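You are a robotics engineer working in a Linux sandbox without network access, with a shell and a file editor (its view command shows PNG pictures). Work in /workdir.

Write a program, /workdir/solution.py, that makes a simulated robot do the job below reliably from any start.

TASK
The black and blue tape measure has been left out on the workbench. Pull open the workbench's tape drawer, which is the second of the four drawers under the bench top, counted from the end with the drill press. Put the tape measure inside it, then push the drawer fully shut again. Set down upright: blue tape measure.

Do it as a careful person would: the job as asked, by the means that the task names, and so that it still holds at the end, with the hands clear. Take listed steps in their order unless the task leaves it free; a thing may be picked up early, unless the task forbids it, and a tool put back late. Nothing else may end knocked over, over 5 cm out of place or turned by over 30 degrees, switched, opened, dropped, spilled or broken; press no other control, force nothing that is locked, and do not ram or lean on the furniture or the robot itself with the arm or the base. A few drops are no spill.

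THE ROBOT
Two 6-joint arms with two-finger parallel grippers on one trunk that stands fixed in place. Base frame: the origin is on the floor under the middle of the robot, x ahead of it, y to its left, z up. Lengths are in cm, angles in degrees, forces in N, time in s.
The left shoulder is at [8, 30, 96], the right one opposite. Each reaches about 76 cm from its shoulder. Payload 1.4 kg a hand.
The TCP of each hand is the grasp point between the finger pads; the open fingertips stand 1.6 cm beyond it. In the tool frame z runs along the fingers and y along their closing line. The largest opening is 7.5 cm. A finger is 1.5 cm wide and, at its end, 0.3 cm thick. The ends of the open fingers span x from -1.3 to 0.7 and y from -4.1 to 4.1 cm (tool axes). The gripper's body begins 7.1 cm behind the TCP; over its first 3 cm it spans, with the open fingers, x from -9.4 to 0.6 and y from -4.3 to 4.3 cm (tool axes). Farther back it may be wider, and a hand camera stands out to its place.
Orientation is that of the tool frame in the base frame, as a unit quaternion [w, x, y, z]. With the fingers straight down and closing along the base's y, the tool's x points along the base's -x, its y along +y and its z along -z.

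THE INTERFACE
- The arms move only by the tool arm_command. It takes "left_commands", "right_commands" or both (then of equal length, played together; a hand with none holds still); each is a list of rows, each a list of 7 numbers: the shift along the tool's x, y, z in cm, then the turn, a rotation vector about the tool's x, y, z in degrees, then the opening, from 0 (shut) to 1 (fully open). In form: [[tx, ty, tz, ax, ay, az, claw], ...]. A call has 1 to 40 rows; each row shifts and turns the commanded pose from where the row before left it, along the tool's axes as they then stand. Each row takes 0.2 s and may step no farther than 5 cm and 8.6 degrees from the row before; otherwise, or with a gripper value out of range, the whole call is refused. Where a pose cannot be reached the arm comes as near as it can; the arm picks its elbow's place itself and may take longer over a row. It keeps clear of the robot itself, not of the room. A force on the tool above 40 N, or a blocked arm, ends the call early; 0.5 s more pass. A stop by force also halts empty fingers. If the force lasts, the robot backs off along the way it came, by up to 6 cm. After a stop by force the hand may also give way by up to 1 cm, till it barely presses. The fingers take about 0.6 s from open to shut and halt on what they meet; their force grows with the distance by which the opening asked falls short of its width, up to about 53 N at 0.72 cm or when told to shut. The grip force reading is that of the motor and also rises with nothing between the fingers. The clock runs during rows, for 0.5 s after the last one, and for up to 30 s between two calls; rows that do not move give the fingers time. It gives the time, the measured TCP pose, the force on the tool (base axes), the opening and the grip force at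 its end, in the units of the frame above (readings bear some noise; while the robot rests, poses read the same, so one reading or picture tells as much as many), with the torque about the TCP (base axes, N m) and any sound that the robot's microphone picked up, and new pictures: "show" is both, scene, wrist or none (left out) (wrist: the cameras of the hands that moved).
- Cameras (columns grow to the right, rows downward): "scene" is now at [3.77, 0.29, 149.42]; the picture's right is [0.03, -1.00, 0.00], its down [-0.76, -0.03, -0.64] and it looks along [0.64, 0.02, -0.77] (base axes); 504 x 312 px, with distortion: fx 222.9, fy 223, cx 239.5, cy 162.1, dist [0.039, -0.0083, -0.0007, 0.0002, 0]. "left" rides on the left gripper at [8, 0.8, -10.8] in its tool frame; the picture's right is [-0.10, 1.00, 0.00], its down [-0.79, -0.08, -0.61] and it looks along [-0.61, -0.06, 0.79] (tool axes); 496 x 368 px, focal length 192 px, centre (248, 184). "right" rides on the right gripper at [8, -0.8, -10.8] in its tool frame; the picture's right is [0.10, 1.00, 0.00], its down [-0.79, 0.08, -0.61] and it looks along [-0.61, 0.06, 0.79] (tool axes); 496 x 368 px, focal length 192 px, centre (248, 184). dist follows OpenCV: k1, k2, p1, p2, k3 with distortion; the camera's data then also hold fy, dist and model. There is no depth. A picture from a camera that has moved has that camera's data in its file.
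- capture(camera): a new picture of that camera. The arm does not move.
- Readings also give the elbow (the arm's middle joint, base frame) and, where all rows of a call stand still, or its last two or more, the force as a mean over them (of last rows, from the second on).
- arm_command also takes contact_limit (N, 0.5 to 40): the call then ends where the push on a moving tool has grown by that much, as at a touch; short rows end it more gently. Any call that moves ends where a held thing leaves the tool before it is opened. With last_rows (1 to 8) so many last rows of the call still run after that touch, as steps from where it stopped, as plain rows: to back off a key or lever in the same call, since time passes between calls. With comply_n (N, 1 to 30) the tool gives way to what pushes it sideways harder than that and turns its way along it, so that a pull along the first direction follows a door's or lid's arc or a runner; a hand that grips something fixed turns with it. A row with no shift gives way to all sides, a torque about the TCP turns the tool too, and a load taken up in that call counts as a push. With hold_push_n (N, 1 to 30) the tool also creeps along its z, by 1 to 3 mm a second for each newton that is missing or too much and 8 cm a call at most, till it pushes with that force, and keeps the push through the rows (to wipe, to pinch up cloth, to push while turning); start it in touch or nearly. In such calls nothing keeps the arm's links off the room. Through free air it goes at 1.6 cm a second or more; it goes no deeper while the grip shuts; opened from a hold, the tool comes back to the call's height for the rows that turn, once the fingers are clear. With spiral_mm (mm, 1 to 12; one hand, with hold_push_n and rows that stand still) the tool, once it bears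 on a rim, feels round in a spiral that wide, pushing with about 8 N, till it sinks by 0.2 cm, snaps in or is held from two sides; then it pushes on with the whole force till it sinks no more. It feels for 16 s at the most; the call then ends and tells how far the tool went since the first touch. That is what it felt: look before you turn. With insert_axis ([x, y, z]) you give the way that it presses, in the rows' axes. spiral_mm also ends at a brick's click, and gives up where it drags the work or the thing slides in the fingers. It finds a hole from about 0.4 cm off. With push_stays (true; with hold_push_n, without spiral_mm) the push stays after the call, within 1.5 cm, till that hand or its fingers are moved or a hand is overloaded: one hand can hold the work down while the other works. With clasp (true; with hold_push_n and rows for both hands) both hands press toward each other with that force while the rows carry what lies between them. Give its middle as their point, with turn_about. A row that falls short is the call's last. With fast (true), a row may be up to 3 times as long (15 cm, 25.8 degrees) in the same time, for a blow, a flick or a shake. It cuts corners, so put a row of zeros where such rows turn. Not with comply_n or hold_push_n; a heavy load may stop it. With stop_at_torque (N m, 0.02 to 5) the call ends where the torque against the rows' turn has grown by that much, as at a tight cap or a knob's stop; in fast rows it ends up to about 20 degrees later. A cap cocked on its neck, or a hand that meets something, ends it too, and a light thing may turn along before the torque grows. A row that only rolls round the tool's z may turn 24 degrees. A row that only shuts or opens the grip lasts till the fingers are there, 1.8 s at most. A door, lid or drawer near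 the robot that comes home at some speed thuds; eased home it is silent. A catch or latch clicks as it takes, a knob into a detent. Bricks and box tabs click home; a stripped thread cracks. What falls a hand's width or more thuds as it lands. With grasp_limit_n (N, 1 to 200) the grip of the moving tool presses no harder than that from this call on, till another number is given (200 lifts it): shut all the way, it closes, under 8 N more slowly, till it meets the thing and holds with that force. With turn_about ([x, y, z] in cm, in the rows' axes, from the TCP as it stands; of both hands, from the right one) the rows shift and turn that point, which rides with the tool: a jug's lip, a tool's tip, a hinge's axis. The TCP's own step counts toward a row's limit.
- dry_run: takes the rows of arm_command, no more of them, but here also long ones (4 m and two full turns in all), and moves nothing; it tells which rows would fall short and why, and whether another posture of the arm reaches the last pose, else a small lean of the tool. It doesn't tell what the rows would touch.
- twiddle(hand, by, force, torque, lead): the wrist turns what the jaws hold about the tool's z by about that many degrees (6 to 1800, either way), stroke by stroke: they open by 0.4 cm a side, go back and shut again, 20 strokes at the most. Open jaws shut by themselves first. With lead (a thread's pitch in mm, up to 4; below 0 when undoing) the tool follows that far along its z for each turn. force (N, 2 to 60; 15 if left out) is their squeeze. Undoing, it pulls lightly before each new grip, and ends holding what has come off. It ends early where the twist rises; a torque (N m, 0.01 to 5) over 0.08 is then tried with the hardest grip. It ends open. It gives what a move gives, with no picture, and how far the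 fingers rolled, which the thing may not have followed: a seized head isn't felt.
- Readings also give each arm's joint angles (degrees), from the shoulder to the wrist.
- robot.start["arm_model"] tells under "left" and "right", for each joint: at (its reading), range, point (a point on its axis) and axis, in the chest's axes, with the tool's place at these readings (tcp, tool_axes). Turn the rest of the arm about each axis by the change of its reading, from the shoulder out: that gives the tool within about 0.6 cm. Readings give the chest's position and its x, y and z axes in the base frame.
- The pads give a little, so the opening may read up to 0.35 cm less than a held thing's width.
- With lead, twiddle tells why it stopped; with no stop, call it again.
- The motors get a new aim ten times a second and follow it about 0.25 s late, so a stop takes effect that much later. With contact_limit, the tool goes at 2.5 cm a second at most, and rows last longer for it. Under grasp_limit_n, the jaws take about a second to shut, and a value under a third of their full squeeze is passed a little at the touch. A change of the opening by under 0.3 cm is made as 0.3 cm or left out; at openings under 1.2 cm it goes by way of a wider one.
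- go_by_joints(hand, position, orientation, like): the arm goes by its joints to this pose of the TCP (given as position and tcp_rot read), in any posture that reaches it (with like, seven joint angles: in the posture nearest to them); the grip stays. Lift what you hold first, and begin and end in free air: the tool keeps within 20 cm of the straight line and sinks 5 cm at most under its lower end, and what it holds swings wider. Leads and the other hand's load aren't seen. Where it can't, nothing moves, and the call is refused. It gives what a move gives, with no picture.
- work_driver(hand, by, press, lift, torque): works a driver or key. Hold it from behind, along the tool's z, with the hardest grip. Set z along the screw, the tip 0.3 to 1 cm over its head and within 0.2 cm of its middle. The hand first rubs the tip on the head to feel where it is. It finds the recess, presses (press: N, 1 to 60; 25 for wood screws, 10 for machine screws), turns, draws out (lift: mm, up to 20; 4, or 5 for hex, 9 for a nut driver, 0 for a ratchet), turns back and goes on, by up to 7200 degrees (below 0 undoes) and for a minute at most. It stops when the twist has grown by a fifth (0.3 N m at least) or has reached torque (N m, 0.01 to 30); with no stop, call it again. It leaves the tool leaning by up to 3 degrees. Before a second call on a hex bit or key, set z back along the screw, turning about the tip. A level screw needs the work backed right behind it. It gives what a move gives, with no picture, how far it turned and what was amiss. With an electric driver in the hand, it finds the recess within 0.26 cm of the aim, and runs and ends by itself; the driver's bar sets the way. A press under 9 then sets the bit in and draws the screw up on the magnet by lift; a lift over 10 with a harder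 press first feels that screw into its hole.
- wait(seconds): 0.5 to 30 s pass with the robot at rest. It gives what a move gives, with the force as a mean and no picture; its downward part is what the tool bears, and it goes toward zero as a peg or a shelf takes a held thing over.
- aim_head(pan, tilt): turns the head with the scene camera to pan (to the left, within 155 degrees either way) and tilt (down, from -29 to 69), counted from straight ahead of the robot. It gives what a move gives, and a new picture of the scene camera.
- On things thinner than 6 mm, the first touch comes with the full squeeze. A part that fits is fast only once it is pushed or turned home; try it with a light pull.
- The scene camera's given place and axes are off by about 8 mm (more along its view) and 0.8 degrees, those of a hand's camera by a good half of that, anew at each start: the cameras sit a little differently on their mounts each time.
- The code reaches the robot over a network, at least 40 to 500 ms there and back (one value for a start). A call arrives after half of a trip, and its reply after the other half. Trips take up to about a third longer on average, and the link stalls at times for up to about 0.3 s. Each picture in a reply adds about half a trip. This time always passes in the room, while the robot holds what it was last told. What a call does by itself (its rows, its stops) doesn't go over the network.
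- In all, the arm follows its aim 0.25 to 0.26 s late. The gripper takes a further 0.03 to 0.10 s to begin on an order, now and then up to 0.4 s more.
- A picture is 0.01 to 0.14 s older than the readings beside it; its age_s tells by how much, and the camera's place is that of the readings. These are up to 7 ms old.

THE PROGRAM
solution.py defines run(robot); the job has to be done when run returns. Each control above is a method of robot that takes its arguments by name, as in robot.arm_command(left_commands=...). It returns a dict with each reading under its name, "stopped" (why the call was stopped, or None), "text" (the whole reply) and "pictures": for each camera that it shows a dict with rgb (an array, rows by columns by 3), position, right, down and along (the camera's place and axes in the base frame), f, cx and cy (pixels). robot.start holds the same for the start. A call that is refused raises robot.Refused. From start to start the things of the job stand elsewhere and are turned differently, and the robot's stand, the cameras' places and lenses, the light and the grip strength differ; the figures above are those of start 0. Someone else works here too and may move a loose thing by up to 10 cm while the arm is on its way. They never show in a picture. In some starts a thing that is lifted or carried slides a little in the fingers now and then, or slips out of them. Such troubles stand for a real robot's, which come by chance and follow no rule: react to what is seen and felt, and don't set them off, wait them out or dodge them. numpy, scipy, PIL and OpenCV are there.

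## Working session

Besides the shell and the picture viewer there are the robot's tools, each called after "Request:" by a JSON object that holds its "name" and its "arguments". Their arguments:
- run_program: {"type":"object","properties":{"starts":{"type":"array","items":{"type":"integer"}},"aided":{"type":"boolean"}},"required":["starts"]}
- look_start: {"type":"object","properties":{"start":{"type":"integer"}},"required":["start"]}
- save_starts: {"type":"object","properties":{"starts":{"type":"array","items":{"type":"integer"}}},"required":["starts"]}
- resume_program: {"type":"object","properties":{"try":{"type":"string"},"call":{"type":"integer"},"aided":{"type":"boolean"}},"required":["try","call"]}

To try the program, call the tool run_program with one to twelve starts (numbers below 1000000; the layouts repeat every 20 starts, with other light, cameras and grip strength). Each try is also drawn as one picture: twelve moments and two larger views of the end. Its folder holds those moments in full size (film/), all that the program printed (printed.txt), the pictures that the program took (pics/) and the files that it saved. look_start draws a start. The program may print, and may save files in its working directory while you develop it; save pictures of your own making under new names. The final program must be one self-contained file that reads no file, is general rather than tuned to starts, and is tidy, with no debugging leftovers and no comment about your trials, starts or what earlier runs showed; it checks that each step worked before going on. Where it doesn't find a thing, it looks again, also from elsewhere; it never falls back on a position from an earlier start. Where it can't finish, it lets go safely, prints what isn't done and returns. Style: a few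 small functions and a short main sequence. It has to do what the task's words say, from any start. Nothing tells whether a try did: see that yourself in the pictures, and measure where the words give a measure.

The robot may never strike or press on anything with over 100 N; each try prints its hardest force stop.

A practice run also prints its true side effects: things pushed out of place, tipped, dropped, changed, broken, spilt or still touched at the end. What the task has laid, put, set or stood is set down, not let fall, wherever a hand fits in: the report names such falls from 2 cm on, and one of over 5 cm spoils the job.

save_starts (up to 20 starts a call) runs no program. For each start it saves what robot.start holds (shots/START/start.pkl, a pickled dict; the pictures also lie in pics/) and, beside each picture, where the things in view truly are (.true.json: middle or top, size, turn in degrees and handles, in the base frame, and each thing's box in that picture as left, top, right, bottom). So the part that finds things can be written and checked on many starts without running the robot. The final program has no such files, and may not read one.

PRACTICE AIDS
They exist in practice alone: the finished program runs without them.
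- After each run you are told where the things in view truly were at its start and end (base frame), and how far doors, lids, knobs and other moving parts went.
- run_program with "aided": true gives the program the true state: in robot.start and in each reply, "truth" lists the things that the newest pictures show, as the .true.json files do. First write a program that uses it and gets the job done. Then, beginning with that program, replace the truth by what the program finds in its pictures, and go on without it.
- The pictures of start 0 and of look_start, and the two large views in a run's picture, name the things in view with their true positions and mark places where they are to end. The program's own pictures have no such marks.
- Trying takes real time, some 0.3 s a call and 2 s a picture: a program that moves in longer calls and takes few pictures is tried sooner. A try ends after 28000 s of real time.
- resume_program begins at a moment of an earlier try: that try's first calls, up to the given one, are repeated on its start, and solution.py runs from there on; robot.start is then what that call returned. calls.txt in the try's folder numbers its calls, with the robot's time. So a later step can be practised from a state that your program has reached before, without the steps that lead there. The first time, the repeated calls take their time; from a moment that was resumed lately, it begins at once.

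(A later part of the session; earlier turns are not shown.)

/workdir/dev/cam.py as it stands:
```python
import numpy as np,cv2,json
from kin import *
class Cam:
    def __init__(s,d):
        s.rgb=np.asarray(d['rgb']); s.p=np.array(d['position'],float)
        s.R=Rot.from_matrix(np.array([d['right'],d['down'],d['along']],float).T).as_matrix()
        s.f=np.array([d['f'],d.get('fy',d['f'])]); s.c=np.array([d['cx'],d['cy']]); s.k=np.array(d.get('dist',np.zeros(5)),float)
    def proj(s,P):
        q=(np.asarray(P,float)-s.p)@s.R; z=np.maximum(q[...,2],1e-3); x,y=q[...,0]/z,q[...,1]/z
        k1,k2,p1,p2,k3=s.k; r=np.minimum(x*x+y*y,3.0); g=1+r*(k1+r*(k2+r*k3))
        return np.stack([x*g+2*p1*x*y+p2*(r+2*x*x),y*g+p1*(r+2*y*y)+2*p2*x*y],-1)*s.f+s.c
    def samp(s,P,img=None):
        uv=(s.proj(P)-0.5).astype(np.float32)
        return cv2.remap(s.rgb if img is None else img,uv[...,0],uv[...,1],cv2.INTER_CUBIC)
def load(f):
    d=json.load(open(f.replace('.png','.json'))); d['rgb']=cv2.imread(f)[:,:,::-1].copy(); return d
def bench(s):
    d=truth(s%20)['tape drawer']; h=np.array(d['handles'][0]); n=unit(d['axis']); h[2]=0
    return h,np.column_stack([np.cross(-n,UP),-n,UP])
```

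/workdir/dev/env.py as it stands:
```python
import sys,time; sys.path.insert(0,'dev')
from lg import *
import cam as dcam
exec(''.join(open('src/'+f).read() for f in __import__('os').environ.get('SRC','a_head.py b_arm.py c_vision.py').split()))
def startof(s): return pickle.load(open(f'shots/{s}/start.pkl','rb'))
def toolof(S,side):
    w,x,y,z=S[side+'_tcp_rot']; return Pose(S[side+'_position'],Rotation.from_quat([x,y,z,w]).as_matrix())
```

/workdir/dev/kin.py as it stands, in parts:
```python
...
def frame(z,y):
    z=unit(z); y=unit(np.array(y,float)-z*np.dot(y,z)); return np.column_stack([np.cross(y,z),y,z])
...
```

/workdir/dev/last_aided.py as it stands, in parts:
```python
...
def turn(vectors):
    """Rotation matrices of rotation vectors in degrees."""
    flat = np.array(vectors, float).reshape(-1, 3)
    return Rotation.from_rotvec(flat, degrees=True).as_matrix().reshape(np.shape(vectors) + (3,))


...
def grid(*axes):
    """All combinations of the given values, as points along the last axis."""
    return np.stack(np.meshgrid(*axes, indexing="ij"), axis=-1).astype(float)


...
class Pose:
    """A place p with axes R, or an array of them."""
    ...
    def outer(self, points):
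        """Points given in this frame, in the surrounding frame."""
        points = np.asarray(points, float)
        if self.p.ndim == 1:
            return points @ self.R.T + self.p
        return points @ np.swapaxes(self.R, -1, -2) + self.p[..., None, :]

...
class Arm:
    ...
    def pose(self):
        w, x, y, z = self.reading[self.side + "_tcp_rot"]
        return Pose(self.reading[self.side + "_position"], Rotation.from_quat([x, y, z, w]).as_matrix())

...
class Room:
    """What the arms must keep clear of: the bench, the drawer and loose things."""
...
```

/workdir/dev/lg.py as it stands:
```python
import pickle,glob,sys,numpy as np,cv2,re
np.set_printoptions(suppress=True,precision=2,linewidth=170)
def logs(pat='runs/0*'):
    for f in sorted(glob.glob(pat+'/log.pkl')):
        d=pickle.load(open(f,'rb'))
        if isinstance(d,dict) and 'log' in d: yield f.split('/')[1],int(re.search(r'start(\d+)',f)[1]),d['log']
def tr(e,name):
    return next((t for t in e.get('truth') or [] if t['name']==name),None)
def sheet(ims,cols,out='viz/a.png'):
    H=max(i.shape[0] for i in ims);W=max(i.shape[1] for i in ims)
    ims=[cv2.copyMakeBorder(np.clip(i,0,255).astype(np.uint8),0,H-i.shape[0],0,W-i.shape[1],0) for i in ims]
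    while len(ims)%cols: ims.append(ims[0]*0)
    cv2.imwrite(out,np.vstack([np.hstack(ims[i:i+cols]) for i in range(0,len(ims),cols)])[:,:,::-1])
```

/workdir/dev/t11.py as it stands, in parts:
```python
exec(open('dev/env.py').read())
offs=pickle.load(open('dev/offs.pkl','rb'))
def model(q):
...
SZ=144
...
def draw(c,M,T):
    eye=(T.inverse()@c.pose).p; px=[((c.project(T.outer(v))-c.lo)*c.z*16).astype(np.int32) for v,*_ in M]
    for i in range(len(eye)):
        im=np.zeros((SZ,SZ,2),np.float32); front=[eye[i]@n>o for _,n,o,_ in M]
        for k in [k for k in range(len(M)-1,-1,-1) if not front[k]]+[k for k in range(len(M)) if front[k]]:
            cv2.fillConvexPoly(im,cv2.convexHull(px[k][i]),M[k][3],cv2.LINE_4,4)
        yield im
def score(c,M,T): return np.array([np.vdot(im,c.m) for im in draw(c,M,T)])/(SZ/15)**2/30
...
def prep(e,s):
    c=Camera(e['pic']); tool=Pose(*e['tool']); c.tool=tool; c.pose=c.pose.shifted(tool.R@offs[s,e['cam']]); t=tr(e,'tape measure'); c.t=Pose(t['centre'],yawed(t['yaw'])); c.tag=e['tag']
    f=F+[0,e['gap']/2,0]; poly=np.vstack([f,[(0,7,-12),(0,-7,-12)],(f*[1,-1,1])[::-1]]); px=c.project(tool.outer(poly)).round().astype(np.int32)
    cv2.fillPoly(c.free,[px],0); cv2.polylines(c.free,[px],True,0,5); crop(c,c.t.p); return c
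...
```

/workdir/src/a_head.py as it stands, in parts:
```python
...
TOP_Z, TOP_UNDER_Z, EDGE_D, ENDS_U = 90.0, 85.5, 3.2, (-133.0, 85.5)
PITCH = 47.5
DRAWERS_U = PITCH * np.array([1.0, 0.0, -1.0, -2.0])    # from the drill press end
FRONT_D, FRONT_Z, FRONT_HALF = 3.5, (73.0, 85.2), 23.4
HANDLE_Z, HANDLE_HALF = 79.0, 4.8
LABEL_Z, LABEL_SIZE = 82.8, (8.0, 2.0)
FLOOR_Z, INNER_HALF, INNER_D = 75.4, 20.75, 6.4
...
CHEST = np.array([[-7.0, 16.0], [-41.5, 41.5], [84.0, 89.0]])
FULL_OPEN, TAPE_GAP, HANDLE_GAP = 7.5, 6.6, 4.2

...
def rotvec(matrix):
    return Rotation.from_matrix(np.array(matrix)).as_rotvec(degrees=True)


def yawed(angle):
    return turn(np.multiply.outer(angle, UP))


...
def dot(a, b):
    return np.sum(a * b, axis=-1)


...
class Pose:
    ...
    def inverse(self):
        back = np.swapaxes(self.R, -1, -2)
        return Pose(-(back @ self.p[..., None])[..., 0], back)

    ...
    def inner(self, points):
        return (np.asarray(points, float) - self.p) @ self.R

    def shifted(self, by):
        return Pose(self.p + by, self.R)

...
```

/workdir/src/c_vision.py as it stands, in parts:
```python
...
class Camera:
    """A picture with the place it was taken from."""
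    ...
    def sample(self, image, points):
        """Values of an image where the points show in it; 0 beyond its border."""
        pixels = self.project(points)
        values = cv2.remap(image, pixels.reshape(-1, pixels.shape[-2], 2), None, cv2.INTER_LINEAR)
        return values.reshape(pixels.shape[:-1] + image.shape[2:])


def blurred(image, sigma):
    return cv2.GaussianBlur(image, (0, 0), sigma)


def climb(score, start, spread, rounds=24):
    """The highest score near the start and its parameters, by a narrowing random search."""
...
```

View /workdir/viz/a.png

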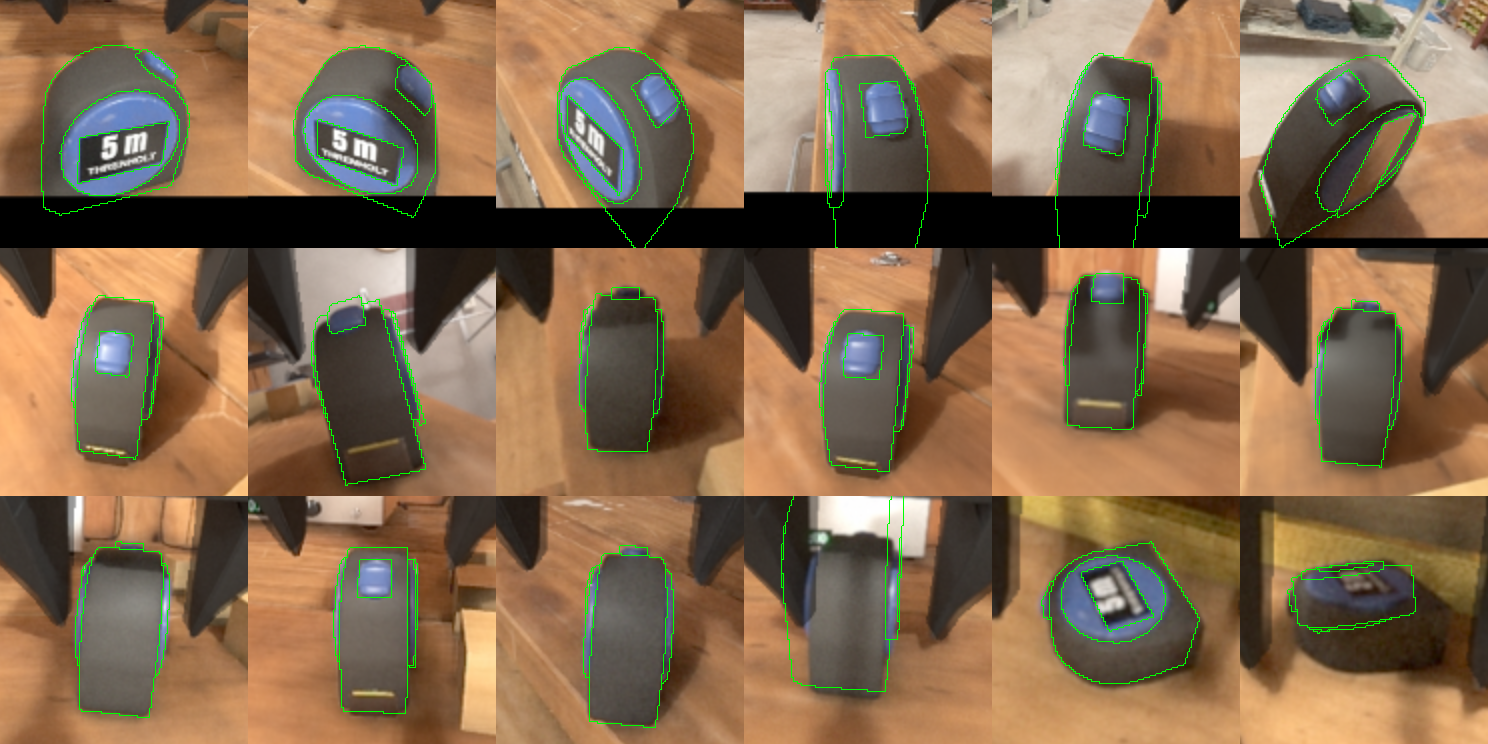

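```bash
cd /workdir && cat > dev/t12.py <<'E'
src=open('dev/t11.py').read().split("if __name__")[0]; exec(src)
q=np.array([-.28,3.32,3.1,-2.0,1.35,2.62,1.62,54,15,.65,.3,0.05,.6,1.75]); M=model(q); C=[]
for n,s,L in list(logs('runs/009*'))+list(logs('runs/010*')):
    for e in L:
        t=tr(e,'tape measure')
        if e['tag']=='tape' and t and t['tilt']<3: C.append(prep(e,s))
for e in next(logs('runs/011*'))[2]: c=prep(e,19); c.t=Pose(c.t.p,c.t.R@turn([-90,0,0])); c.ly=1; C.append(c)
D=[[],[],[],[]]
for c in C:
    c.s,c.p=climb(lambda p:score(c,M,c.t@Pose(p[:,:3],turn(p[:,3:])))-.002*(p[:,3:]**2).sum(1)-.08*(p[:,:3]**2).sum(1),np.zeros(6),[.6]*3+[1,1,2],10); T=c.t@Pose(c.p[:3],turn(c.p[3:]))
    d=next(draw(c,M,T[None])); rgb=cv2.warpAffine(blurred(c.rgb,.7),c.A,(SZ,SZ)); fr=cv2.warpAffine(c.free,c.A,(SZ,SZ))>.99
    er=lambda m,k:cv2.erode(m.astype(np.uint8),np.ones((k,k)))>0
    D[3 if hasattr(c,'ly') else 0].append(rgb[er((d[...,0]==1)&(d[...,1]==0),5)&fr]); D[1].append(rgb[er(d[...,1]==1,3)&fr]); D[2].append(rgb[er(d[...,0]==0,9)&fr])
D=[np.vstack(d) for d in D]; pickle.dump(D,open('dev/cols.pkl','wb')); print([len(d) for d in D])
ims=[]
for d in D:
    r,g,b=d.T; w=(r-b)/(r+b+12); V=np.log2((r+g+b)/3+2); gr=(g-(r+b)/2)/(r+b+12); col=[]
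    for Y,rg in((V,(3,8)),(gr,(-.2,.3))):
        H=np.histogram2d(Y,w,(75,90),(rg,(-.5,.7)))[0]; im=cv2.resize(cv2.applyColorMap((255*np.log(H+1)/np.log(H.max())).astype(np.uint8),cv2.COLORMAP_TURBO)[::-1,:,::-1],None,fx=4,fy=4,interpolation=0)
        im[:,30::30][::3]=255; im[:,150]=255; im[::60,::3]=255; col.append(im)
    ims.append(np.vstack(col))
sheet(ims,4)
E
time python dev/t12.py
```

```text
[180778, 15599, 1231296, 5833]
real	0m5.635s
user	0m5.240s
sys	0m0.571s
```

View /workdir/viz/a.png

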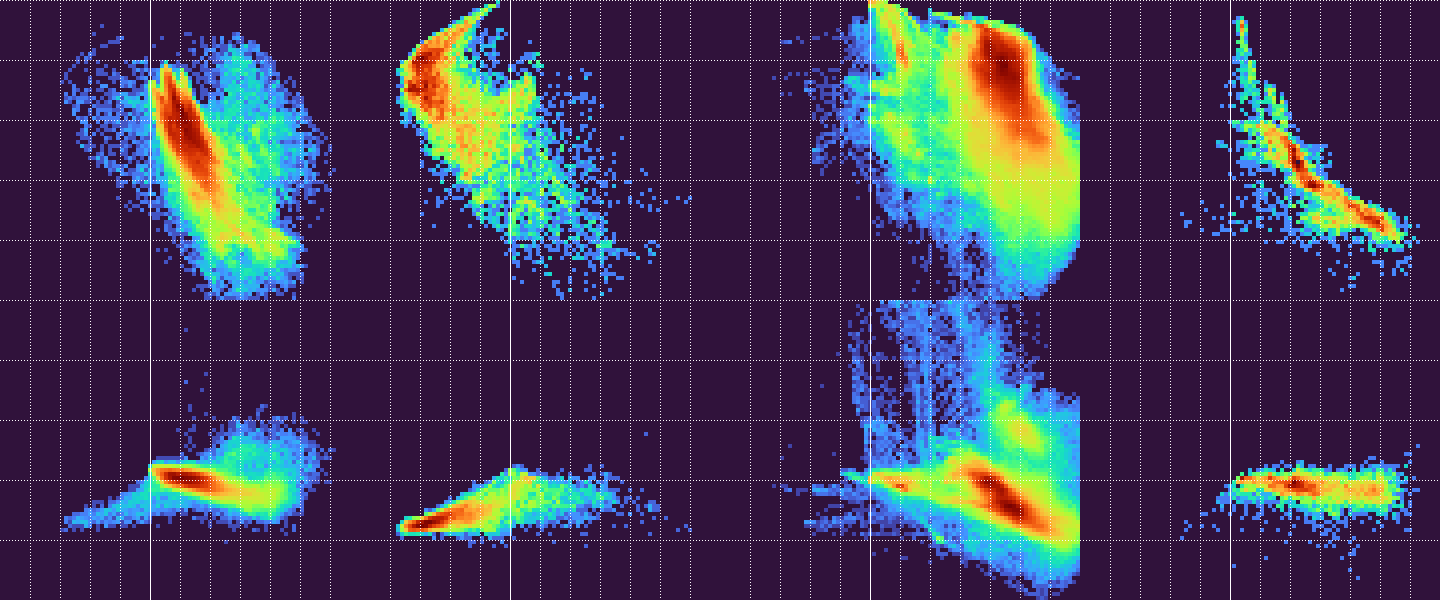

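```bash
cd /workdir && cat > dev/t13.py <<'E'
exec(open('dev/env.py').read())
ims=[]
for n,s,L in list(logs('runs/009_start[04]'))+list(logs('runs/009_start13'))+list(logs('runs/010_start18')):
    b=Pose(*dcam.bench(s)); u=np.arange(-150,110,.18); z=np.arange(96,68,-.18)
    for e in [e for e in L if e['tag'] in('sweep',)][:3]:
        c=Camera(e['pic']); im=c.sample(c.rgb,b.outer(np.stack(np.broadcast_arrays(u[None],3.5,z[:,None]),-1)))
        if (im[60].sum(-1)>0).mean()>.45: ims.append(255*(im/255)**.7)
sheet(ims[:8],1)
E
python dev/t13.py
```

```text
(no output)
```

View /workdir/viz/a.png

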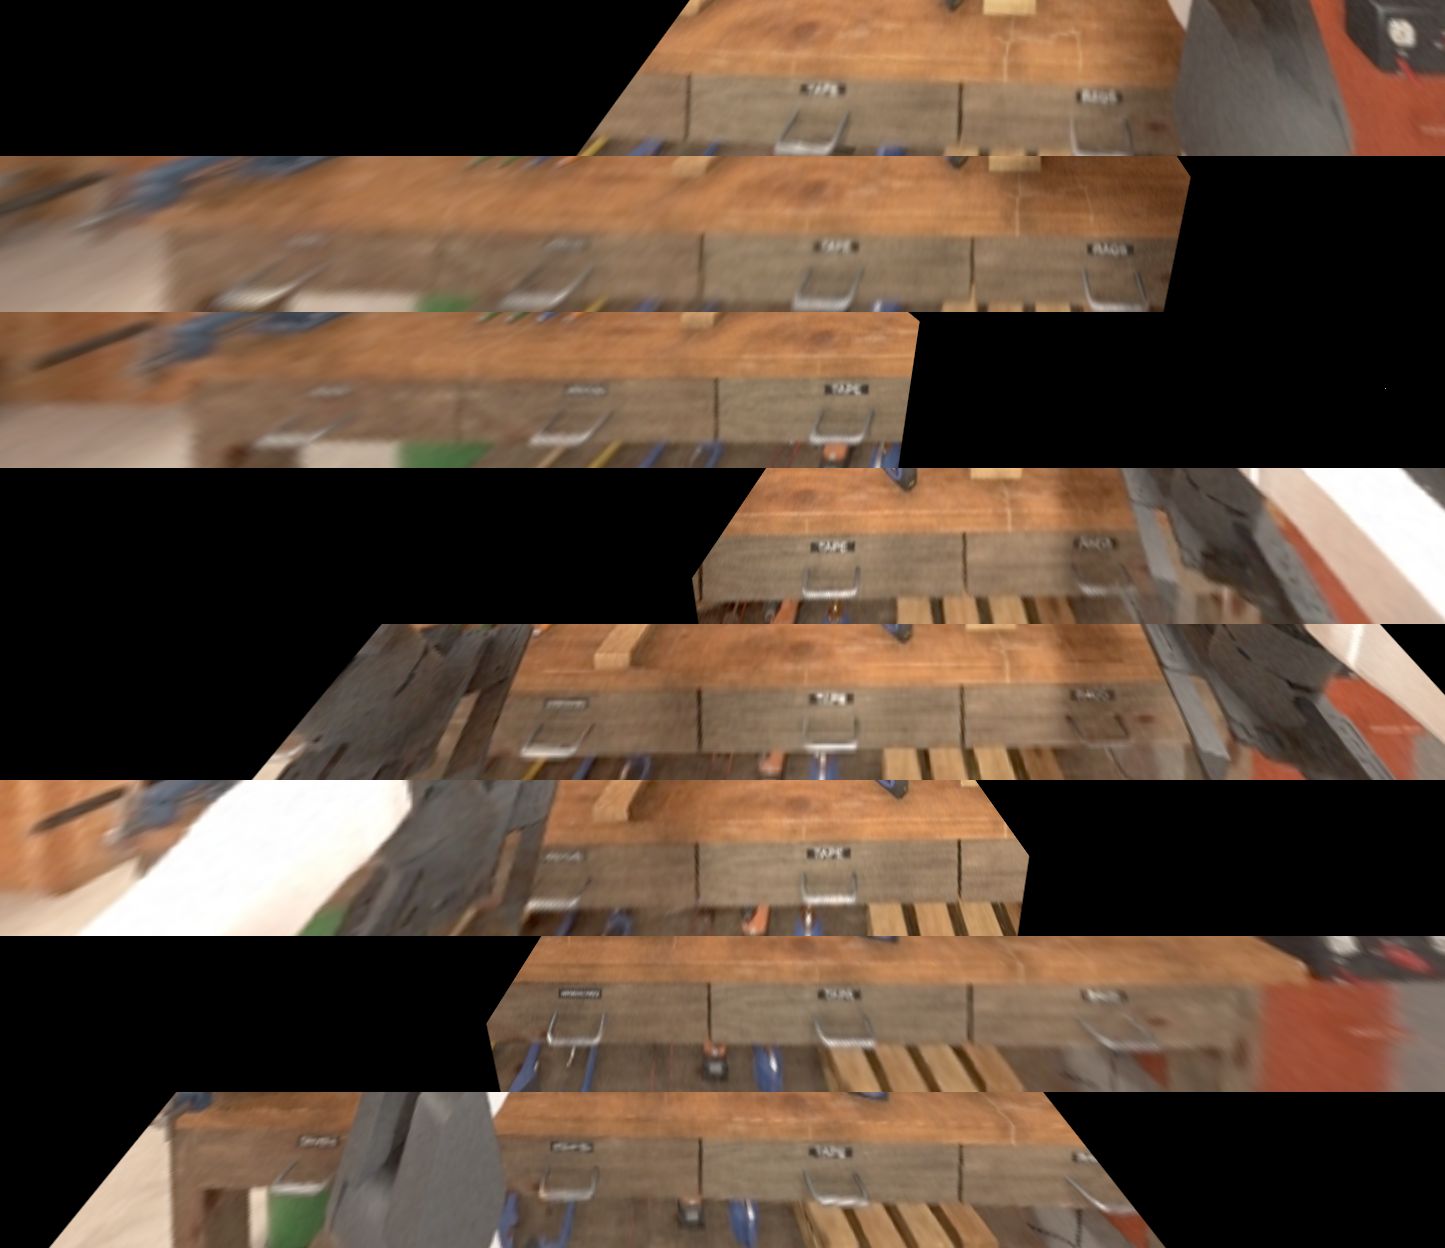

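```bash
cd /workdir && cat > dev/t13.py <<'E'
exec(open('dev/env.py').read())
ims=[]; st=[]
for n,s,L in list(logs('runs/009*'))+list(logs('runs/010*')):
    b=Pose(*dcam.bench(s)); e=[e for e in L if e['tag']=='aim'][0]; c=Camera(e['pic']); row=[]
    for P in(grid(np.arange(-60,30,2),[3.2],[88,89]),grid(np.arange(-60,30,2),[3.5],[77,80])):
        r,g,bl=c.sample(c.rgb,b.outer(P.reshape(-1,3))).T; row+=[*np.percentile((r-bl)/(r+bl+12),[20,50,80]),np.median((g-(r+bl)/2)/(r+bl+12)),np.median(r+g+bl)/3]
    st.append(row)
    if s in(4,13,18,9):
        e=[e for e in L if e['tag']=='survey'][0]; c=Camera(e['pic']); u=np.arange(-65,90,.32); d=np.arange(50,-28,-.32)
        P=np.stack(np.broadcast_arrays(u[None],d[:,None],np.where(d>3,90,75.4)[:,None]),-1); im=c.sample(blurred(c.rgb,.8),b.outer(P))
        r,g,bl=np.moveaxis(im,-1,0); w=(r-bl)/(r+bl+12); gr=(g-(r+bl)/2)/(r+bl+12); cm=lambda x:cv2.applyColorMap(np.clip(x*255,0,255).astype(np.uint8),cv2.COLORMAP_TURBO)[:,:,::-1]
        ims+=[255*(im/255)**.7,cm(w/.7),cm((gr+.3*w)*5)]
st=np.array(st); print(st.min(0),st.mean(0),st.max(0),sep='\n')
sheet(ims,3)
E
python dev/t13.py
```

```text
[ 0.26  0.31  0.37 -0.06 84.16  0.18  0.2   0.22 -0.01 70.61]
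[  0.41   0.44   0.46  -0.03 102.68   0.22   0.25   0.27   0.    85.29]
[  0.48   0.49   0.51  -0.   126.9    0.25   0.28   0.32   0.02 105.52]
```

View /workdir/viz/a.png

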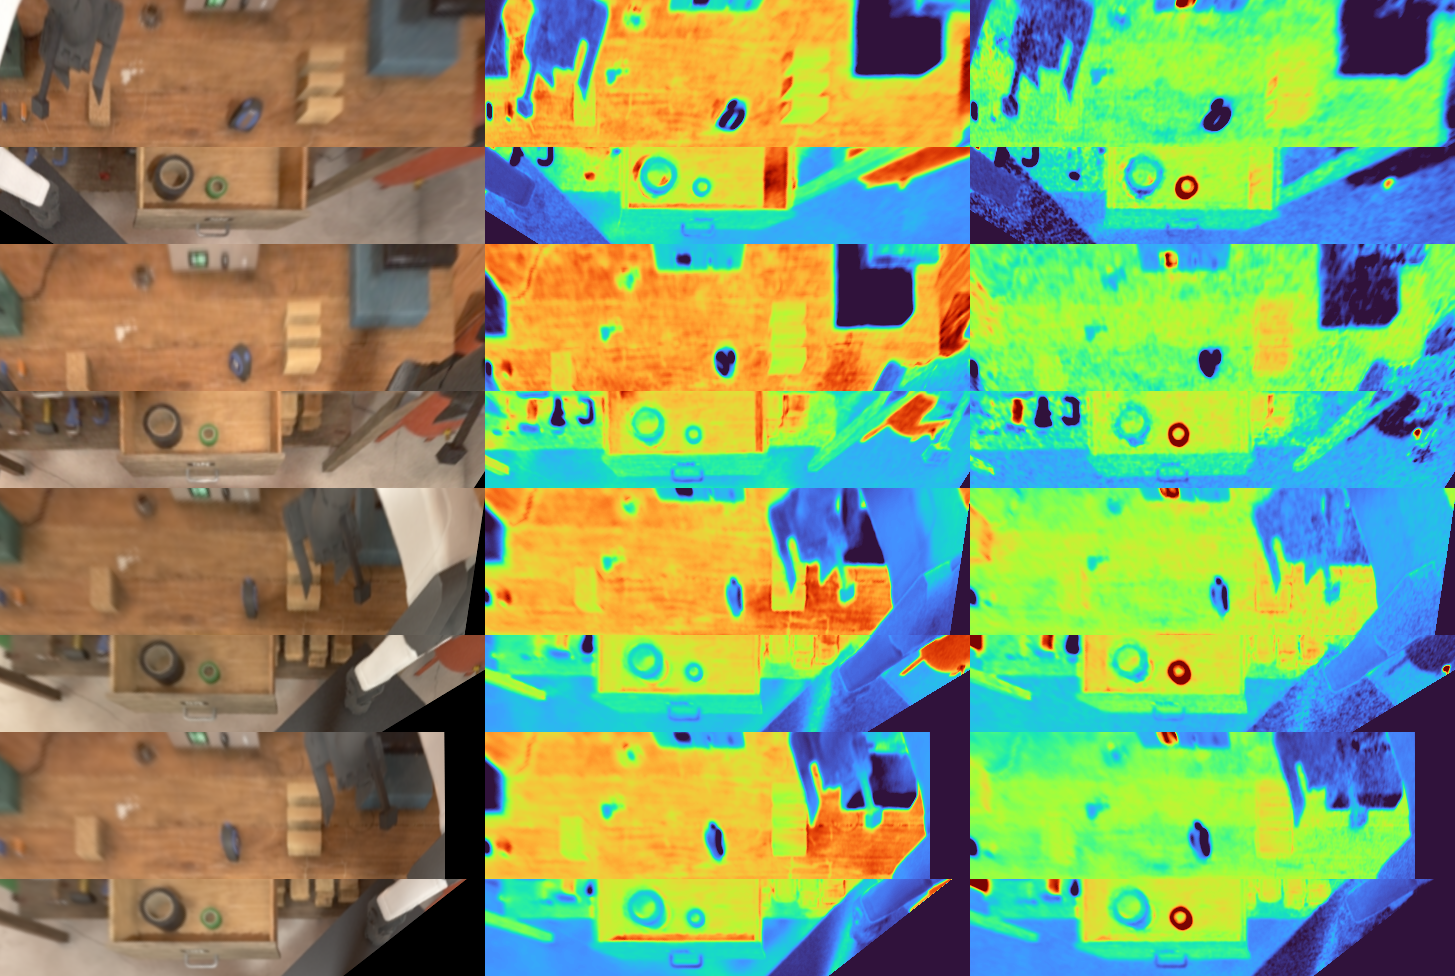

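```bash
cd /workdir && cat > src/c_vision.py <<'E'

# ---------------------------------------------------------------- pictures

class Camera:
    """A picture, its colour tones and the place it was taken from."""

    def __init__(self, picture):
        axes = np.transpose([picture["right"], picture["down"], picture["along"]])
        self.pose = Pose(picture["position"], Rotation.from_matrix(axes).as_matrix())
        self.focal = np.array([picture["f"], picture.get("fy", picture["f"])])
        self.centre = np.array([picture["cx"], picture["cy"]]) - 0.5
        self.dist = np.array(picture.get("dist", np.zeros(5)), float)
        red, green, blue = np.moveaxis(blurred(np.asarray(picture["rgb"], np.float32), 0.7), -1, 0)
        self.light, self.red, self.green = (red + green + blue) / 3, red - blue, green - (red + blue) / 2
        self.warmth = self.red / (red + blue + 12)
        self.free = np.ones_like(red)       # 0 where the hand hides the room

    def project(self, points):
        x, y, z = np.moveaxis(self.pose.inner(points), -1, 0)
        x, y = np.array([x, y]) / np.maximum(z, 0.01)
        if self.dist.any():
            k1, k2, p1, p2, k3 = self.dist
            r = np.minimum(x * x + y * y, 3.0)
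            gain = 1 + r * (k1 + r * (k2 + r * k3)) + 2 * (p1 * y + p2 * x)
            x, y = x * gain + p2 * r, y * gain + p1 * r
        return np.clip(np.stack([x, y], axis=-1) * self.focal + self.centre, -999, 2999).astype(np.float32)

    def sample(self, image, points):
        """Values of an image where the points show in it; 0 beyond its border."""
        pixels = self.project(points)
        values = cv2.remap(image, pixels.reshape(-1, pixels.shape[-2], 2), None, cv2.INTER_LINEAR)
        return values.reshape(pixels.shape[:-1] + image.shape[2:])

    def hide(self, outline, margin):
        corners = [self.project(outline).round().astype(np.int32)]
        cv2.fillPoly(self.free, corners, 0)
        cv2.polylines(self.free, corners, True, 0, 2 * margin + 1)


def blurred(image, sigma):
    return cv2.GaussianBlur(image, (0, 0), sigma)


def points(*axes):
    return grid(*axes).reshape(-1, len(axes))


def climb(score, start, spread, rounds=20):
    """The highest score near the start and its parameters, by a narrowing random search."""
    random = np.random.default_rng(0)
    mean, shape = np.array(start, float), np.diag(np.square(spread))
    for _ in range(rounds):
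        trials = random.multivariate_normal(mean, shape, 64)
        steps = trials[np.argsort(-score(trials))[:10]] - mean
        mean, shape = mean + steps.mean(axis=0), (shape + steps.T @ steps / len(steps)) / 2
    return score(mean[None])[0], mean


def refine(score, pose, spread, rounds=20, doubt=np.inf):
    """Climb by shifting a pose and turning it about the base's axes; `doubt` holds it back."""
    def moved(by):
        return Pose(pose.p + by[..., :3], turn(by[..., 3:]) @ pose.R)

    value, best = climb(lambda by: score(moved(by)) - np.sum((by / doubt) ** 2, axis=-1), np.zeros(6), spread, rounds)
    return value, moved(best)


def finger_outline(gap):
    """The outline of fingers and gripper as the hand's camera sees it, in the tool frame."""
    finger = FINGER + [0, gap / 2, 0]
    return np.vstack([finger, [[0, 7, -12], [0, -7, -12]], finger[::-1] * [1, -1, 1]])


def mount_error(views):
    """How far the hand's camera sits from its given place, judged by the open fingers' edges.

    The views are cameras placed in the tool frame.
    """
    corners = FINGER + [0, FULL_OPEN / 2, 0]
    edges = np.vstack([np.linspace(corners[i], corners[i + 1], 9) for i in (1, 1, 3, 4)])
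    outward = np.repeat([[0, -1.0, 0], [0, 1.0, 0]], 18, axis=0)
    edges, outward = np.vstack([edges, edges * [1, -1, 1]]), np.vstack([outward, -outward])
    tones = [view.warmth + 0.12 * np.log(view.light + 7) for view in views]

    def contrast(errors):
        seen = edges - errors[:, None]
        return np.mean([np.tanh((view.sample(tone, seen + by * outward) - view.sample(tone, seen - by * outward)) / 0.2)
                        for view, tone in zip(views, tones) for by in (0.1, 0.25)], axis=(0, 2))

    errors = points(*[np.linspace(-1.5, 1.5, 11)] * 3)
    value, error = climb(contrast, errors[np.argmax(contrast(errors))], [0.2] * 3)
    return error if value > 0.25 else np.zeros(3)


# ---------------------------------------------------------------- finding the drawer

def front_seen(camera, benches, u):
    """For bench poses and places u along them: how much an orange top shows over dull fronts."""
    orange = (1 + np.tanh((camera.warmth - 0.36) / 0.05)) / 2
    dull = (1 - orange) * (1 + np.tanh((camera.warmth - 0.15) / 0.03)) / 2 * (camera.light < 140)
    rows = (orange, EDGE_D + 6, TOP_Z), (orange, EDGE_D, TOP_Z - 1), (dull, FRONT_D, 81), (dull, FRONT_D, 77)
    return np.prod([camera.sample(image, benches.outer(points(u, [d], [z]))) for image, d, z in rows], axis=0)


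def drawers_seen(camera, benches):
    """For bench poses: how well the seams, labels, handles and the top's edge show in place."""
    shade = np.log(camera.light + 5)
    dark = np.clip(blurred(shade, 2.5) - shade, -0.2, 0.2) / 0.2
    grey = np.clip(blurred(camera.warmth, 3) - camera.warmth, -0.08, 0.08) / 0.08
    across = np.add.outer(DRAWERS_U[:3], np.linspace(-3.5, 3.5, 8)).ravel()
    along = np.linspace(-60, 60, 41)
    marks = ((dark, 1.5, points(DRAWERS_U[:3] - PITCH / 2, [FRONT_D], np.linspace(75, 84, 7))),
             (grey, 1.0, points(across, [FRONT_D], [LABEL_Z])),
             (grey, 1.0, points(across, [0], [HANDLE_Z])),
             (grey, 0.5, points(along, [EDGE_D], [TOP_UNDER_Z - 1.5])),
             (grey, -0.5, points(along, [EDGE_D], [TOP_UNDER_Z + 1.5])))
    return sum(weight * camera.sample(image, benches.outer(where)).mean(axis=-1) for image, weight, where in marks)


def drill_press_seen(camera, benches):
    """For bench poses: how much of the drill press's blue foot shows at their first end."""
    foot = points(np.linspace(54, 70, 5), np.linspace(26, 34, 3), [TOP_Z + 2])
    return camera.sample(np.float32(camera.warmth < 0), benches.outer(foot)).mean(axis=-1)


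def bench_guesses(cameras):
    """Poses of the bench in these pictures, likeliest first; they differ by whole drawers."""
    def placed(heading, u, d):
        axes = yawed(heading - 90.0)
        return Pose(np.asarray(u)[..., None] * axes[..., 0] + np.asarray(d)[..., None] * axes[..., 1], axes)

    heading, d = points(np.arange(-90, 91, 2), np.arange(25, 85, 1.5)).T
    lines = placed(heading, 0, d)
    length = np.max([front_seen(camera, lines, np.arange(-120, 121, 4)) for camera in cameras], axis=0).sum(axis=-1)
    if length.max() < 12:
        return []
    best = np.argmax(length)
    near = placed(*(points(np.arange(-3, 3.1, 0.75), np.arange(0, PITCH, 0.7), np.arange(-3, 3.1, 0.6))
                    + [heading[best], -PITCH / 2, d[best]]).T)
    bench = near[np.argmax(sum(drawers_seen(camera, near) for camera in cameras))]
    benches = bench.shifted(np.outer(PITCH * np.arange(-2, 3), bench.R[:, 0]))
    fronts = np.max([front_seen(camera, benches, np.arange(-118, 76, 2)) for camera in cameras], axis=0)
    press = np.max([drill_press_seen(camera, benches) for camera in cameras], axis=0)
    return [benches[i] for i in np.argsort(-fronts.mean(axis=-1) - 0.3 * press)]


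def label_pattern():
    """The tape drawer's label, white letters on black on the wood, and its points on the front."""
    scale = 100
    picture = np.full((320, 1000), 0.35, np.float32)

    def pixels(line):
        return np.int32(np.round(np.array(line) * [scale, -scale] + [500, 160]))

    cv2.rectangle(picture, *map(tuple, pixels([-LABEL_HALF, LABEL_HALF]).tolist()), 0.0, -1)
    letters = np.zeros_like(picture)
    cv2.polylines(letters, [pixels(stroke) for stroke in LABEL_STROKES], False, 1.0, 27)
    picture = cv2.resize(blurred(picture + letters * (np.abs(np.arange(320) - 160) < 68)[:, None], 5), (100, 32),
                         interpolation=cv2.INTER_AREA)
    z, u = np.moveaxis(grid((15.5 - np.arange(32)) / 10, (np.arange(100) - 49.5) / 10), -1, 0)
    return picture, np.stack([u, 0 * u, z], axis=-1)


def find_handle(camera, room):
    """The middle of the tape drawer's handle, from the label above it; None if that does not show."""
    pattern, plate = label_pattern()
    label = room.bench @ Pose([0, FRONT_D - room.pulled, LABEL_Z], np.eye(3))
    shade = np.sqrt(camera.light)

    def likeness(labels):
        where = labels.outer(plate.reshape(-1, 3))
        weight, seen = camera.sample(camera.free, where), camera.sample(shade, where)
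        total = weight.sum(axis=-1, keepdims=True) + 1
        a, b = (x - np.sum(weight * x, axis=-1, keepdims=True) / total for x in (seen, pattern.ravel()))
        match = dot(weight * a, b) / np.sqrt(dot(weight * a, a) * dot(weight * b, b) + 1)
        return match * np.minimum(weight.mean(axis=-1) / 0.7, 1)

    field = label.outer(np.roll(grid(np.arange(9, -9, -0.1), np.arange(-12, 12, 0.1), [0])[:, :, 0], -1, axis=-1))
    starts = []
    for depth in np.arange(-4, 4.1, 1.0):
        moved = field + depth * label.R[:, 1]
        match = cv2.matchTemplate(camera.sample(shade, moved), pattern[5:-5, 16:-16], cv2.TM_CCOEFF_NORMED)
        row, column = np.unravel_index(np.argmax(match), match.shape)
        starts.append(moved[row + 11, column + 34])
    starts = Pose(starts, label.R)
    value, label = refine(likeness, starts[np.argmax(likeness(starts))], [0.4] * 3 + [2.0] * 3, 26, [np.inf] * 3 + [40] * 3)
    return label.outer([0, -FRONT_D, HANDLE_Z - LABEL_Z]) if value > LABEL_OK else None
E
python - <<'E'
s=open('/workdir/src/a_head.py').read()
s=s.replace("LABEL_Z, LABEL_SIZE = 82.8, (8.0, 2.0)","""LABEL_Z, LABEL_HALF, LABEL_OK = 82.8, np.array([4.0, 0.88]), 0.0
LABEL_STROKES = ([(-2.5, 0.55), (-1.6, 0.55)], [(-2.05, 0.55), (-2.05, -0.7)],
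                 [(-1.35, -0.7), (-0.8, 0.7), (-0.25, -0.7)], [(-1.1, -0.25), (-0.5, -0.25)],
                 [(0.25, -0.7), (0.25, 0.55), (0.85, 0.55), (1.05, 0.25), (0.85, -0.05), (0.25, -0.05)],
                 [(2.45, 0.55), (1.6, 0.55), (1.6, -0.55), (2.45, -0.55)], [(1.6, 0.0), (2.35, 0.0)])""")
s=s.replace("FULL_OPEN, TAPE_GAP","""FINGER = np.array([(-7.3, 0, -6), (-3.6, 0.05, -2.24), (-0.55, 0, 1.28), (0.13, 0.5, 1.57), (0.94, 0.46, -1.57),
                   (0.47, 2.07, -4.23), (0.2, 2.8, -5.9)])      # outline from the inner face round the tip
FULL_OPEN, TAPE_GAP""")
open('/workdir/src/a_head.py','w').write(s)
E
cat > dev/t14.py <<'E'
exec(open('dev/env.py').read())
for n,s,L in list(logs('runs/009*'))+list(logs('runs/010*'))+list(logs('runs/008_start1'))+list(logs('runs/008_start10')):
    b=Pose(*dcam.bench(s)); t0=time.time(); C=[Camera(e['pic']) for e in L if e['tag']=='sweep']; G=bench_guesses(C); d=b.inverse()@G[0]; t1=time.time()-t0
    c=Camera([e for e in L if e['tag']=='aim'][0]['pic']); v,g=refine(lambda B:drawers_seen(c,B),G[0],[1.2,1.2,0,0,0,1],16); e=b.inverse()@g
    fr=np.max([front_seen(c,Pose([x.p for x in G],G[0].R),np.arange(-118,76,2)) for c in C],0).mean(-1); pr=np.max([drill_press_seen(c,Pose([x.p for x in G],G[0].R)) for c in C],0)
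    print(s,d.p[:2],'%.1f'%rotvec(d.R)[2],'| %.2f'%v,e.p[:2],'%.1f'%rotvec(e.R)[2],fr[:3],pr[:3],'%.1fs'%t1)
E
python dev/t14.py
```

```text
0 [-0.39 -1.65] -1.2 | 3.11 [ 1.48 -1.85] -0.6 [0.68 0.58 0.57] [0.05 0.   0.  ] 0.4s
13 [0.2  1.93] -1.0 | 2.75 [1.53 1.89] -0.6 [0.66 0.62 0.42] [1. 0. 0.] 0.3s
2 [-2.27  2.56] -0.5 | 2.97 [0.01 1.75] 0.5 [0.7  0.57 0.54] [0.36 0.   0.  ] 0.3s
3 [-0.87 -0.14] 0.2 | 3.09 [-0.65 -0.13] -0.5 [0.73 0.67 0.59] [0.4 0.  0. ] 0.3s
4 [-0.55 -0.1 ] 0.0 | 2.97 [-0.5  -0.15] 0.6 [0.48 0.48 0.36] [0.8  0.05 0.  ] 0.3s
5 [-0.14 -0.01] 0.2 | 3.05 [-0.68 -0.11] 0.8 [0.73 0.59 0.55] [0.07 0.   0.  ] 0.3s
11 [0.59 0.1 ] -0.5 | 3.20 [0.38 0.01] -0.9 [0.69 0.57 0.56] [0.02 0.   0.  ] 0.3s
12 [1.18 0.6 ] -1.2 | 3.25 [0.58 0.04] -0.6 [0.72 0.59 0.56] [0.07 0.   0.  ] 0.3s
14 [-0.84  2.83] 0.2 | 2.54 [-3.91  2.63] -0.9 [0.78 0.64 0.58] [0.07 0.   0.  ] 0.3s
15 [-0.7  -0.72] 0.2 | 3.40 [ 0.02 -0.68] 0.4 [0.75 0.61 0.61] [0.26 0.   0.  ] 0.3s
16 [-1.63  0.6 ] -0.5 | 3.24 [-1.33 -0.01] -0.3 [0.73 0.6  0.58] [0.32 0.   0.  ] 0.3s
17 [-0.87  0.16] 0.2 | 2.65 [-1.18  0.37] -0.1 [0.62 0.49 0.5 ] [0.33 0.22 0.  ] 0.3s
18 [-0.22  2.5 ] -0.5 | 3.24 [0.44 2.86] -0.8 [0.74 0.7  0.59] [0.4 0.  0. ] 0.3s
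19 [-0.7   0.18] 0.2 | 2.97 [0.1  0.35] -0.8 [0.73 0.6  0.6 ] [0.18 0.   0.  ] 0.3s
6 [-1.4  -0.72] 0.2 | 3.17 [-0.15 -1.16] 0.8 [0.76 0.62 0.6 ] [0.13 0.   0.  ] 0.3s
7 [-0.02 -0.  ] 1.0 | 3.43 [-0.63  0.1 ] 0.4 [0.61 0.53 0.47] [0.13 0.   0.08] 0.3s
8 [0.97 0.13] -0.3 | 3.25 [1.19 0.72] -0.3 [0.74 0.62 0.58] [0.45 0.   0.09] 0.3s
9 [-0.92  2.1 ] -0.5 | 3.35 [0.79 1.82] 0.3 [0.74 0.61 0.59] [0.16 0.   0.  ] 0.3s
1 [-0.8  -0.47] 1.0 | 2.99 [-0.97 -0.67] 0.9 [0.72 0.58 0.57] [0.13 0.   0.  ] 0.3s
10 [-0.94 -0.9 ] -0.5 | 3.15 [-0.32 -1.23] -0.0 [0.58 0.46 0.45] [0.4  0.29 0.  ] 0.3s
```

```bash
cd /workdir && cat > dev/t15.py <<'E'
exec(open('dev/env.py').read())
offs=pickle.load(open('dev/offs.pkl','rb')); rng=np.random.default_rng(1)
_refine=refine; last={}
def refine(*a,**k): r=_refine(*a,**k); last['r']=r; return r
acc=[]; E=[]; ims=[]
for n,s,L in list(logs('runs/009*'))+list(logs('runs/010*')):
    b=Pose(*dcam.bench(s)); out=[]
    for i,e in enumerate([e for e in L if e['tag']=='handle']):
        c=Camera(e['pic']); tool=Pose(*e['tool']); c.pose=c.pose.shifted(tool.R@offs[s,e['cam']]); c.hide(tool.outer(finger_outline(e['gap'])),3)
        h=np.array(tr(e,'tape drawer')['handles'][0]); room=Room(b@Pose([*rng.normal(0,1.8,2),0],yawed(rng.normal(0,.7)))); room.pulled=-b.inner(h)[1]
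        t0=time.time(); p=find_handle(c,room); dt=time.time()-t0; v,lab=last['r']; err=(p-h)@b.R; E.append([i,v,*err]); out.append('%.2f %s'%(v,err.round(1)))
        if i in(1,3) and v>.7:
            u=np.arange(-5.49,5.5,.02); z=np.arange(1.49,-1.5,-.02); P=lab.outer(np.stack(np.broadcast_arrays(u[None],0,z[:,None]),-1)); im=c.sample(c.light,P); w=c.sample(c.free,P)
            acc.append((w*im/np.median(im[w>.5]),w))
        if i==1 and len(ims)<8:
            u=np.arange(-7.49,7.5,.04); z=np.arange(2.49,-2.5,-.04); P=lab.outer(np.stack(np.broadcast_arrays(u[None],-FRONT_D,HANDLE_Z-LABEL_Z+z[:,None]),-1)); im=c.sample(np.float32(e['pic']['rgb']),P); im[62,::4]=im[::4,187]=0,255,0; ims.append(im)
    print(s,*out,'%.1fs'%dt)
E=np.array(E); print([ (E[E[:,0]==i,2:].mean(0),E[E[:,0]==i,2:].std(0)) for i in range(5)])
m=sum(a for a,w in acc)/sum(w for a,w in acc); m=np.repeat(m[...,None]*100,3,-1); pat=label_pattern()[0]; pat=np.repeat(cv2.resize(pat,None,fx=5,fy=5,interpolation=cv2.INTER_CUBIC)[5:-5,:,None]*255,3,-1); pat=np.pad(pat,((0,0),(25,25),(0,0)))
for a in(m,pat): a[25::50,::4]=a[::4,25::50]=0,255,0
sheet([cv2.resize(np.vstack([m,pat]),None,fx=1.36,fy=1.36)[:500],np.vstack([np.hstack(ims[i:i+2]) for i in range(0,8,2)])],2)
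E
python dev/t15.py
```

```text
0 0.90 [-0.4  0.3 -0.8] 0.91 [-0.4  0.4 -0.5] 0.91 [-0.3  0.3 -0.7] 0.91 [-0.4  0.3 -0.7] 0.92 [-0.7  0.2 -0.5] 0.4s
13 0.81 [-0.4 -0.1  1.7] 0.87 [-0.3 -0.2  1.5] 0.86 [-0.2 -0.2  1.2] 0.87 [-0.1 -0.3  1.1] 0.87 [ 0.1 -0.1  1.7] 0.5s
2 0.93 [ 0.3 -0.1  1.5] 0.93 [ 0.2 -0.2  1.3] 0.93 [-0.  -0.3  1. ] 0.94 [-0.  -0.4  0.9] 0.94 [-0.2 -0.4  1.5] 0.4s
3 0.91 [ 0.1 -0.5  0.3] 0.93 [-0.1 -0.5  0.4] 0.93 [ 0.1 -0.6  0.2] 0.93 [-0.1 -0.6  0.2] 0.84 [-0.1 -0.5  0.6] 0.4s
4 0.86 [-1.   0.   0.3] 0.89 [-0.8  0.4  0.3] 0.90 [-1.3  1.   0.8] 0.89 [-1.2  1.   0.8] 0.76 [-0.5  0.2  0.2] 0.5s
5 0.82 [ 0.5 -0.8  2.7] 0.89 [ 0.6 -0.7  2.3] 0.87 [ 0.2 -0.8  1.8] 0.89 [ 0.3 -1.   1.7] 0.88 [ 0.3 -0.8  2.5] 0.4s
11 0.83 [ 0.6 -0.4  0.2] 0.90 [ 0.4 -0.6  0.2] 0.88 [ 0.4 -0.6  0.1] 0.89 [ 0.3 -0.5  0.1] 0.89 [ 0.1 -0.5  0.3] 0.5s
12 0.88 [ 0.4 -0.   1.8] 0.92 [ 0.8 -0.2  1.6] 0.90 [ 0.2 -0.3  0.6] 0.92 [ 0.3 -0.5  0.8] 0.92 [ 0.5 -0.2  1.7] 0.5s
14 0.88 [ 0.3 -0.3 -0.2] 0.88 [ 0.1 -0.1 -0.2] 0.90 [ 0.1 -0.2 -0.3] 0.88 [ 0.  -0.2 -0.3] 0.88 [-0.2 -0.3 -0.1] 0.5s
15 0.91 [-0.  -0.3  1.2] 0.94 [-0.  -0.4  1.1] 0.93 [-0.3 -0.5  0.7] 0.93 [-0.3 -0.7  0.8] 0.94 [-0.3 -0.5  1.2] 0.4s
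16 0.92 [ 1.1 -0.1  2.1] 0.94 [ 1.3 -0.2  1.8] 0.94 [ 0.3 -0.6  0.9] 0.93 [ 0.5 -0.6  0.9] 0.94 [ 1.  -0.3  1.9] 0.5s
17 0.91 [-0.2 -0.2  0.2] 0.93 [-0.3 -0.2  0.3] 0.93 [-0.1 -0.2  0.2] 0.93 [-0.3 -0.3  0.2] 0.92 [-0.4 -0.2  0.4] 0.5s
18 0.89 [ 0.7 -0.4  1.9] 0.92 [ 0.4 -0.6  1.7] 0.90 [ 0.6 -0.6  1.5] 0.91 [ 0.5 -0.7  1.3] 0.92 [ 0.1 -0.5  1.8] 0.5s
19 0.86 [-0.5 -0.6 -1.2] 0.90 [-0.4 -0.2 -1. ] 0.90 [-0.4 -0.3 -1.1] 0.90 [-0.4 -0.5 -1. ] 0.89 [-0.5 -0.6 -0.6] 0.5s
6 0.80 [-0.  -0.5 -0.1] 0.87 [-0.1 -0.4  0.1] 0.86 [-0.2 -0.4 -0. ] 0.86 [-0.2 -0.4 -0.1] 0.86 [-0.4 -0.5  0.2] 0.4s
7 0.91 [ 0.5 -0.7  2.3] 0.94 [ 0.6 -0.8  2.1] 0.93 [ 0.1 -1.1  1.5] 0.94 [ 0.2 -1.2  1.5] 0.94 [ 0.4 -0.9  2.3] 0.4s
8 0.91 [0.2 0.  0.5] 0.94 [0.2 0.  0.4] 0.93 [ 0.1 -0.2 -0. ] 0.92 [ 0.1 -0.2 -0. ] 0.93 [ 0.1 -0.1  0.5] 0.4s
9 0.83 [ 0.7 -0.9  3.2] 0.90 [ 0.8 -1.1  2.8] 0.89 [ 0.3 -1.2  2.1] 0.89 [ 0.4 -1.4  2.1] 0.89 [ 0.4 -1.2  2.9] 0.4s
[(array([ 0.17, -0.31,  0.99]), array([0.5 , 0.31, 1.21])), (array([ 0.16, -0.31,  0.91]), array([0.51, 0.37, 1.02])), (array([-0.02, -0.39,  0.58]), array([0.39, 0.48, 0.84])), (array([-0.03, -0.45,  0.57]), array([0.4 , 0.51, 0.82])), (array([-0.02, -0.4 ,  1.03]), array([0.43, 0.35, 1.03]))]
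```

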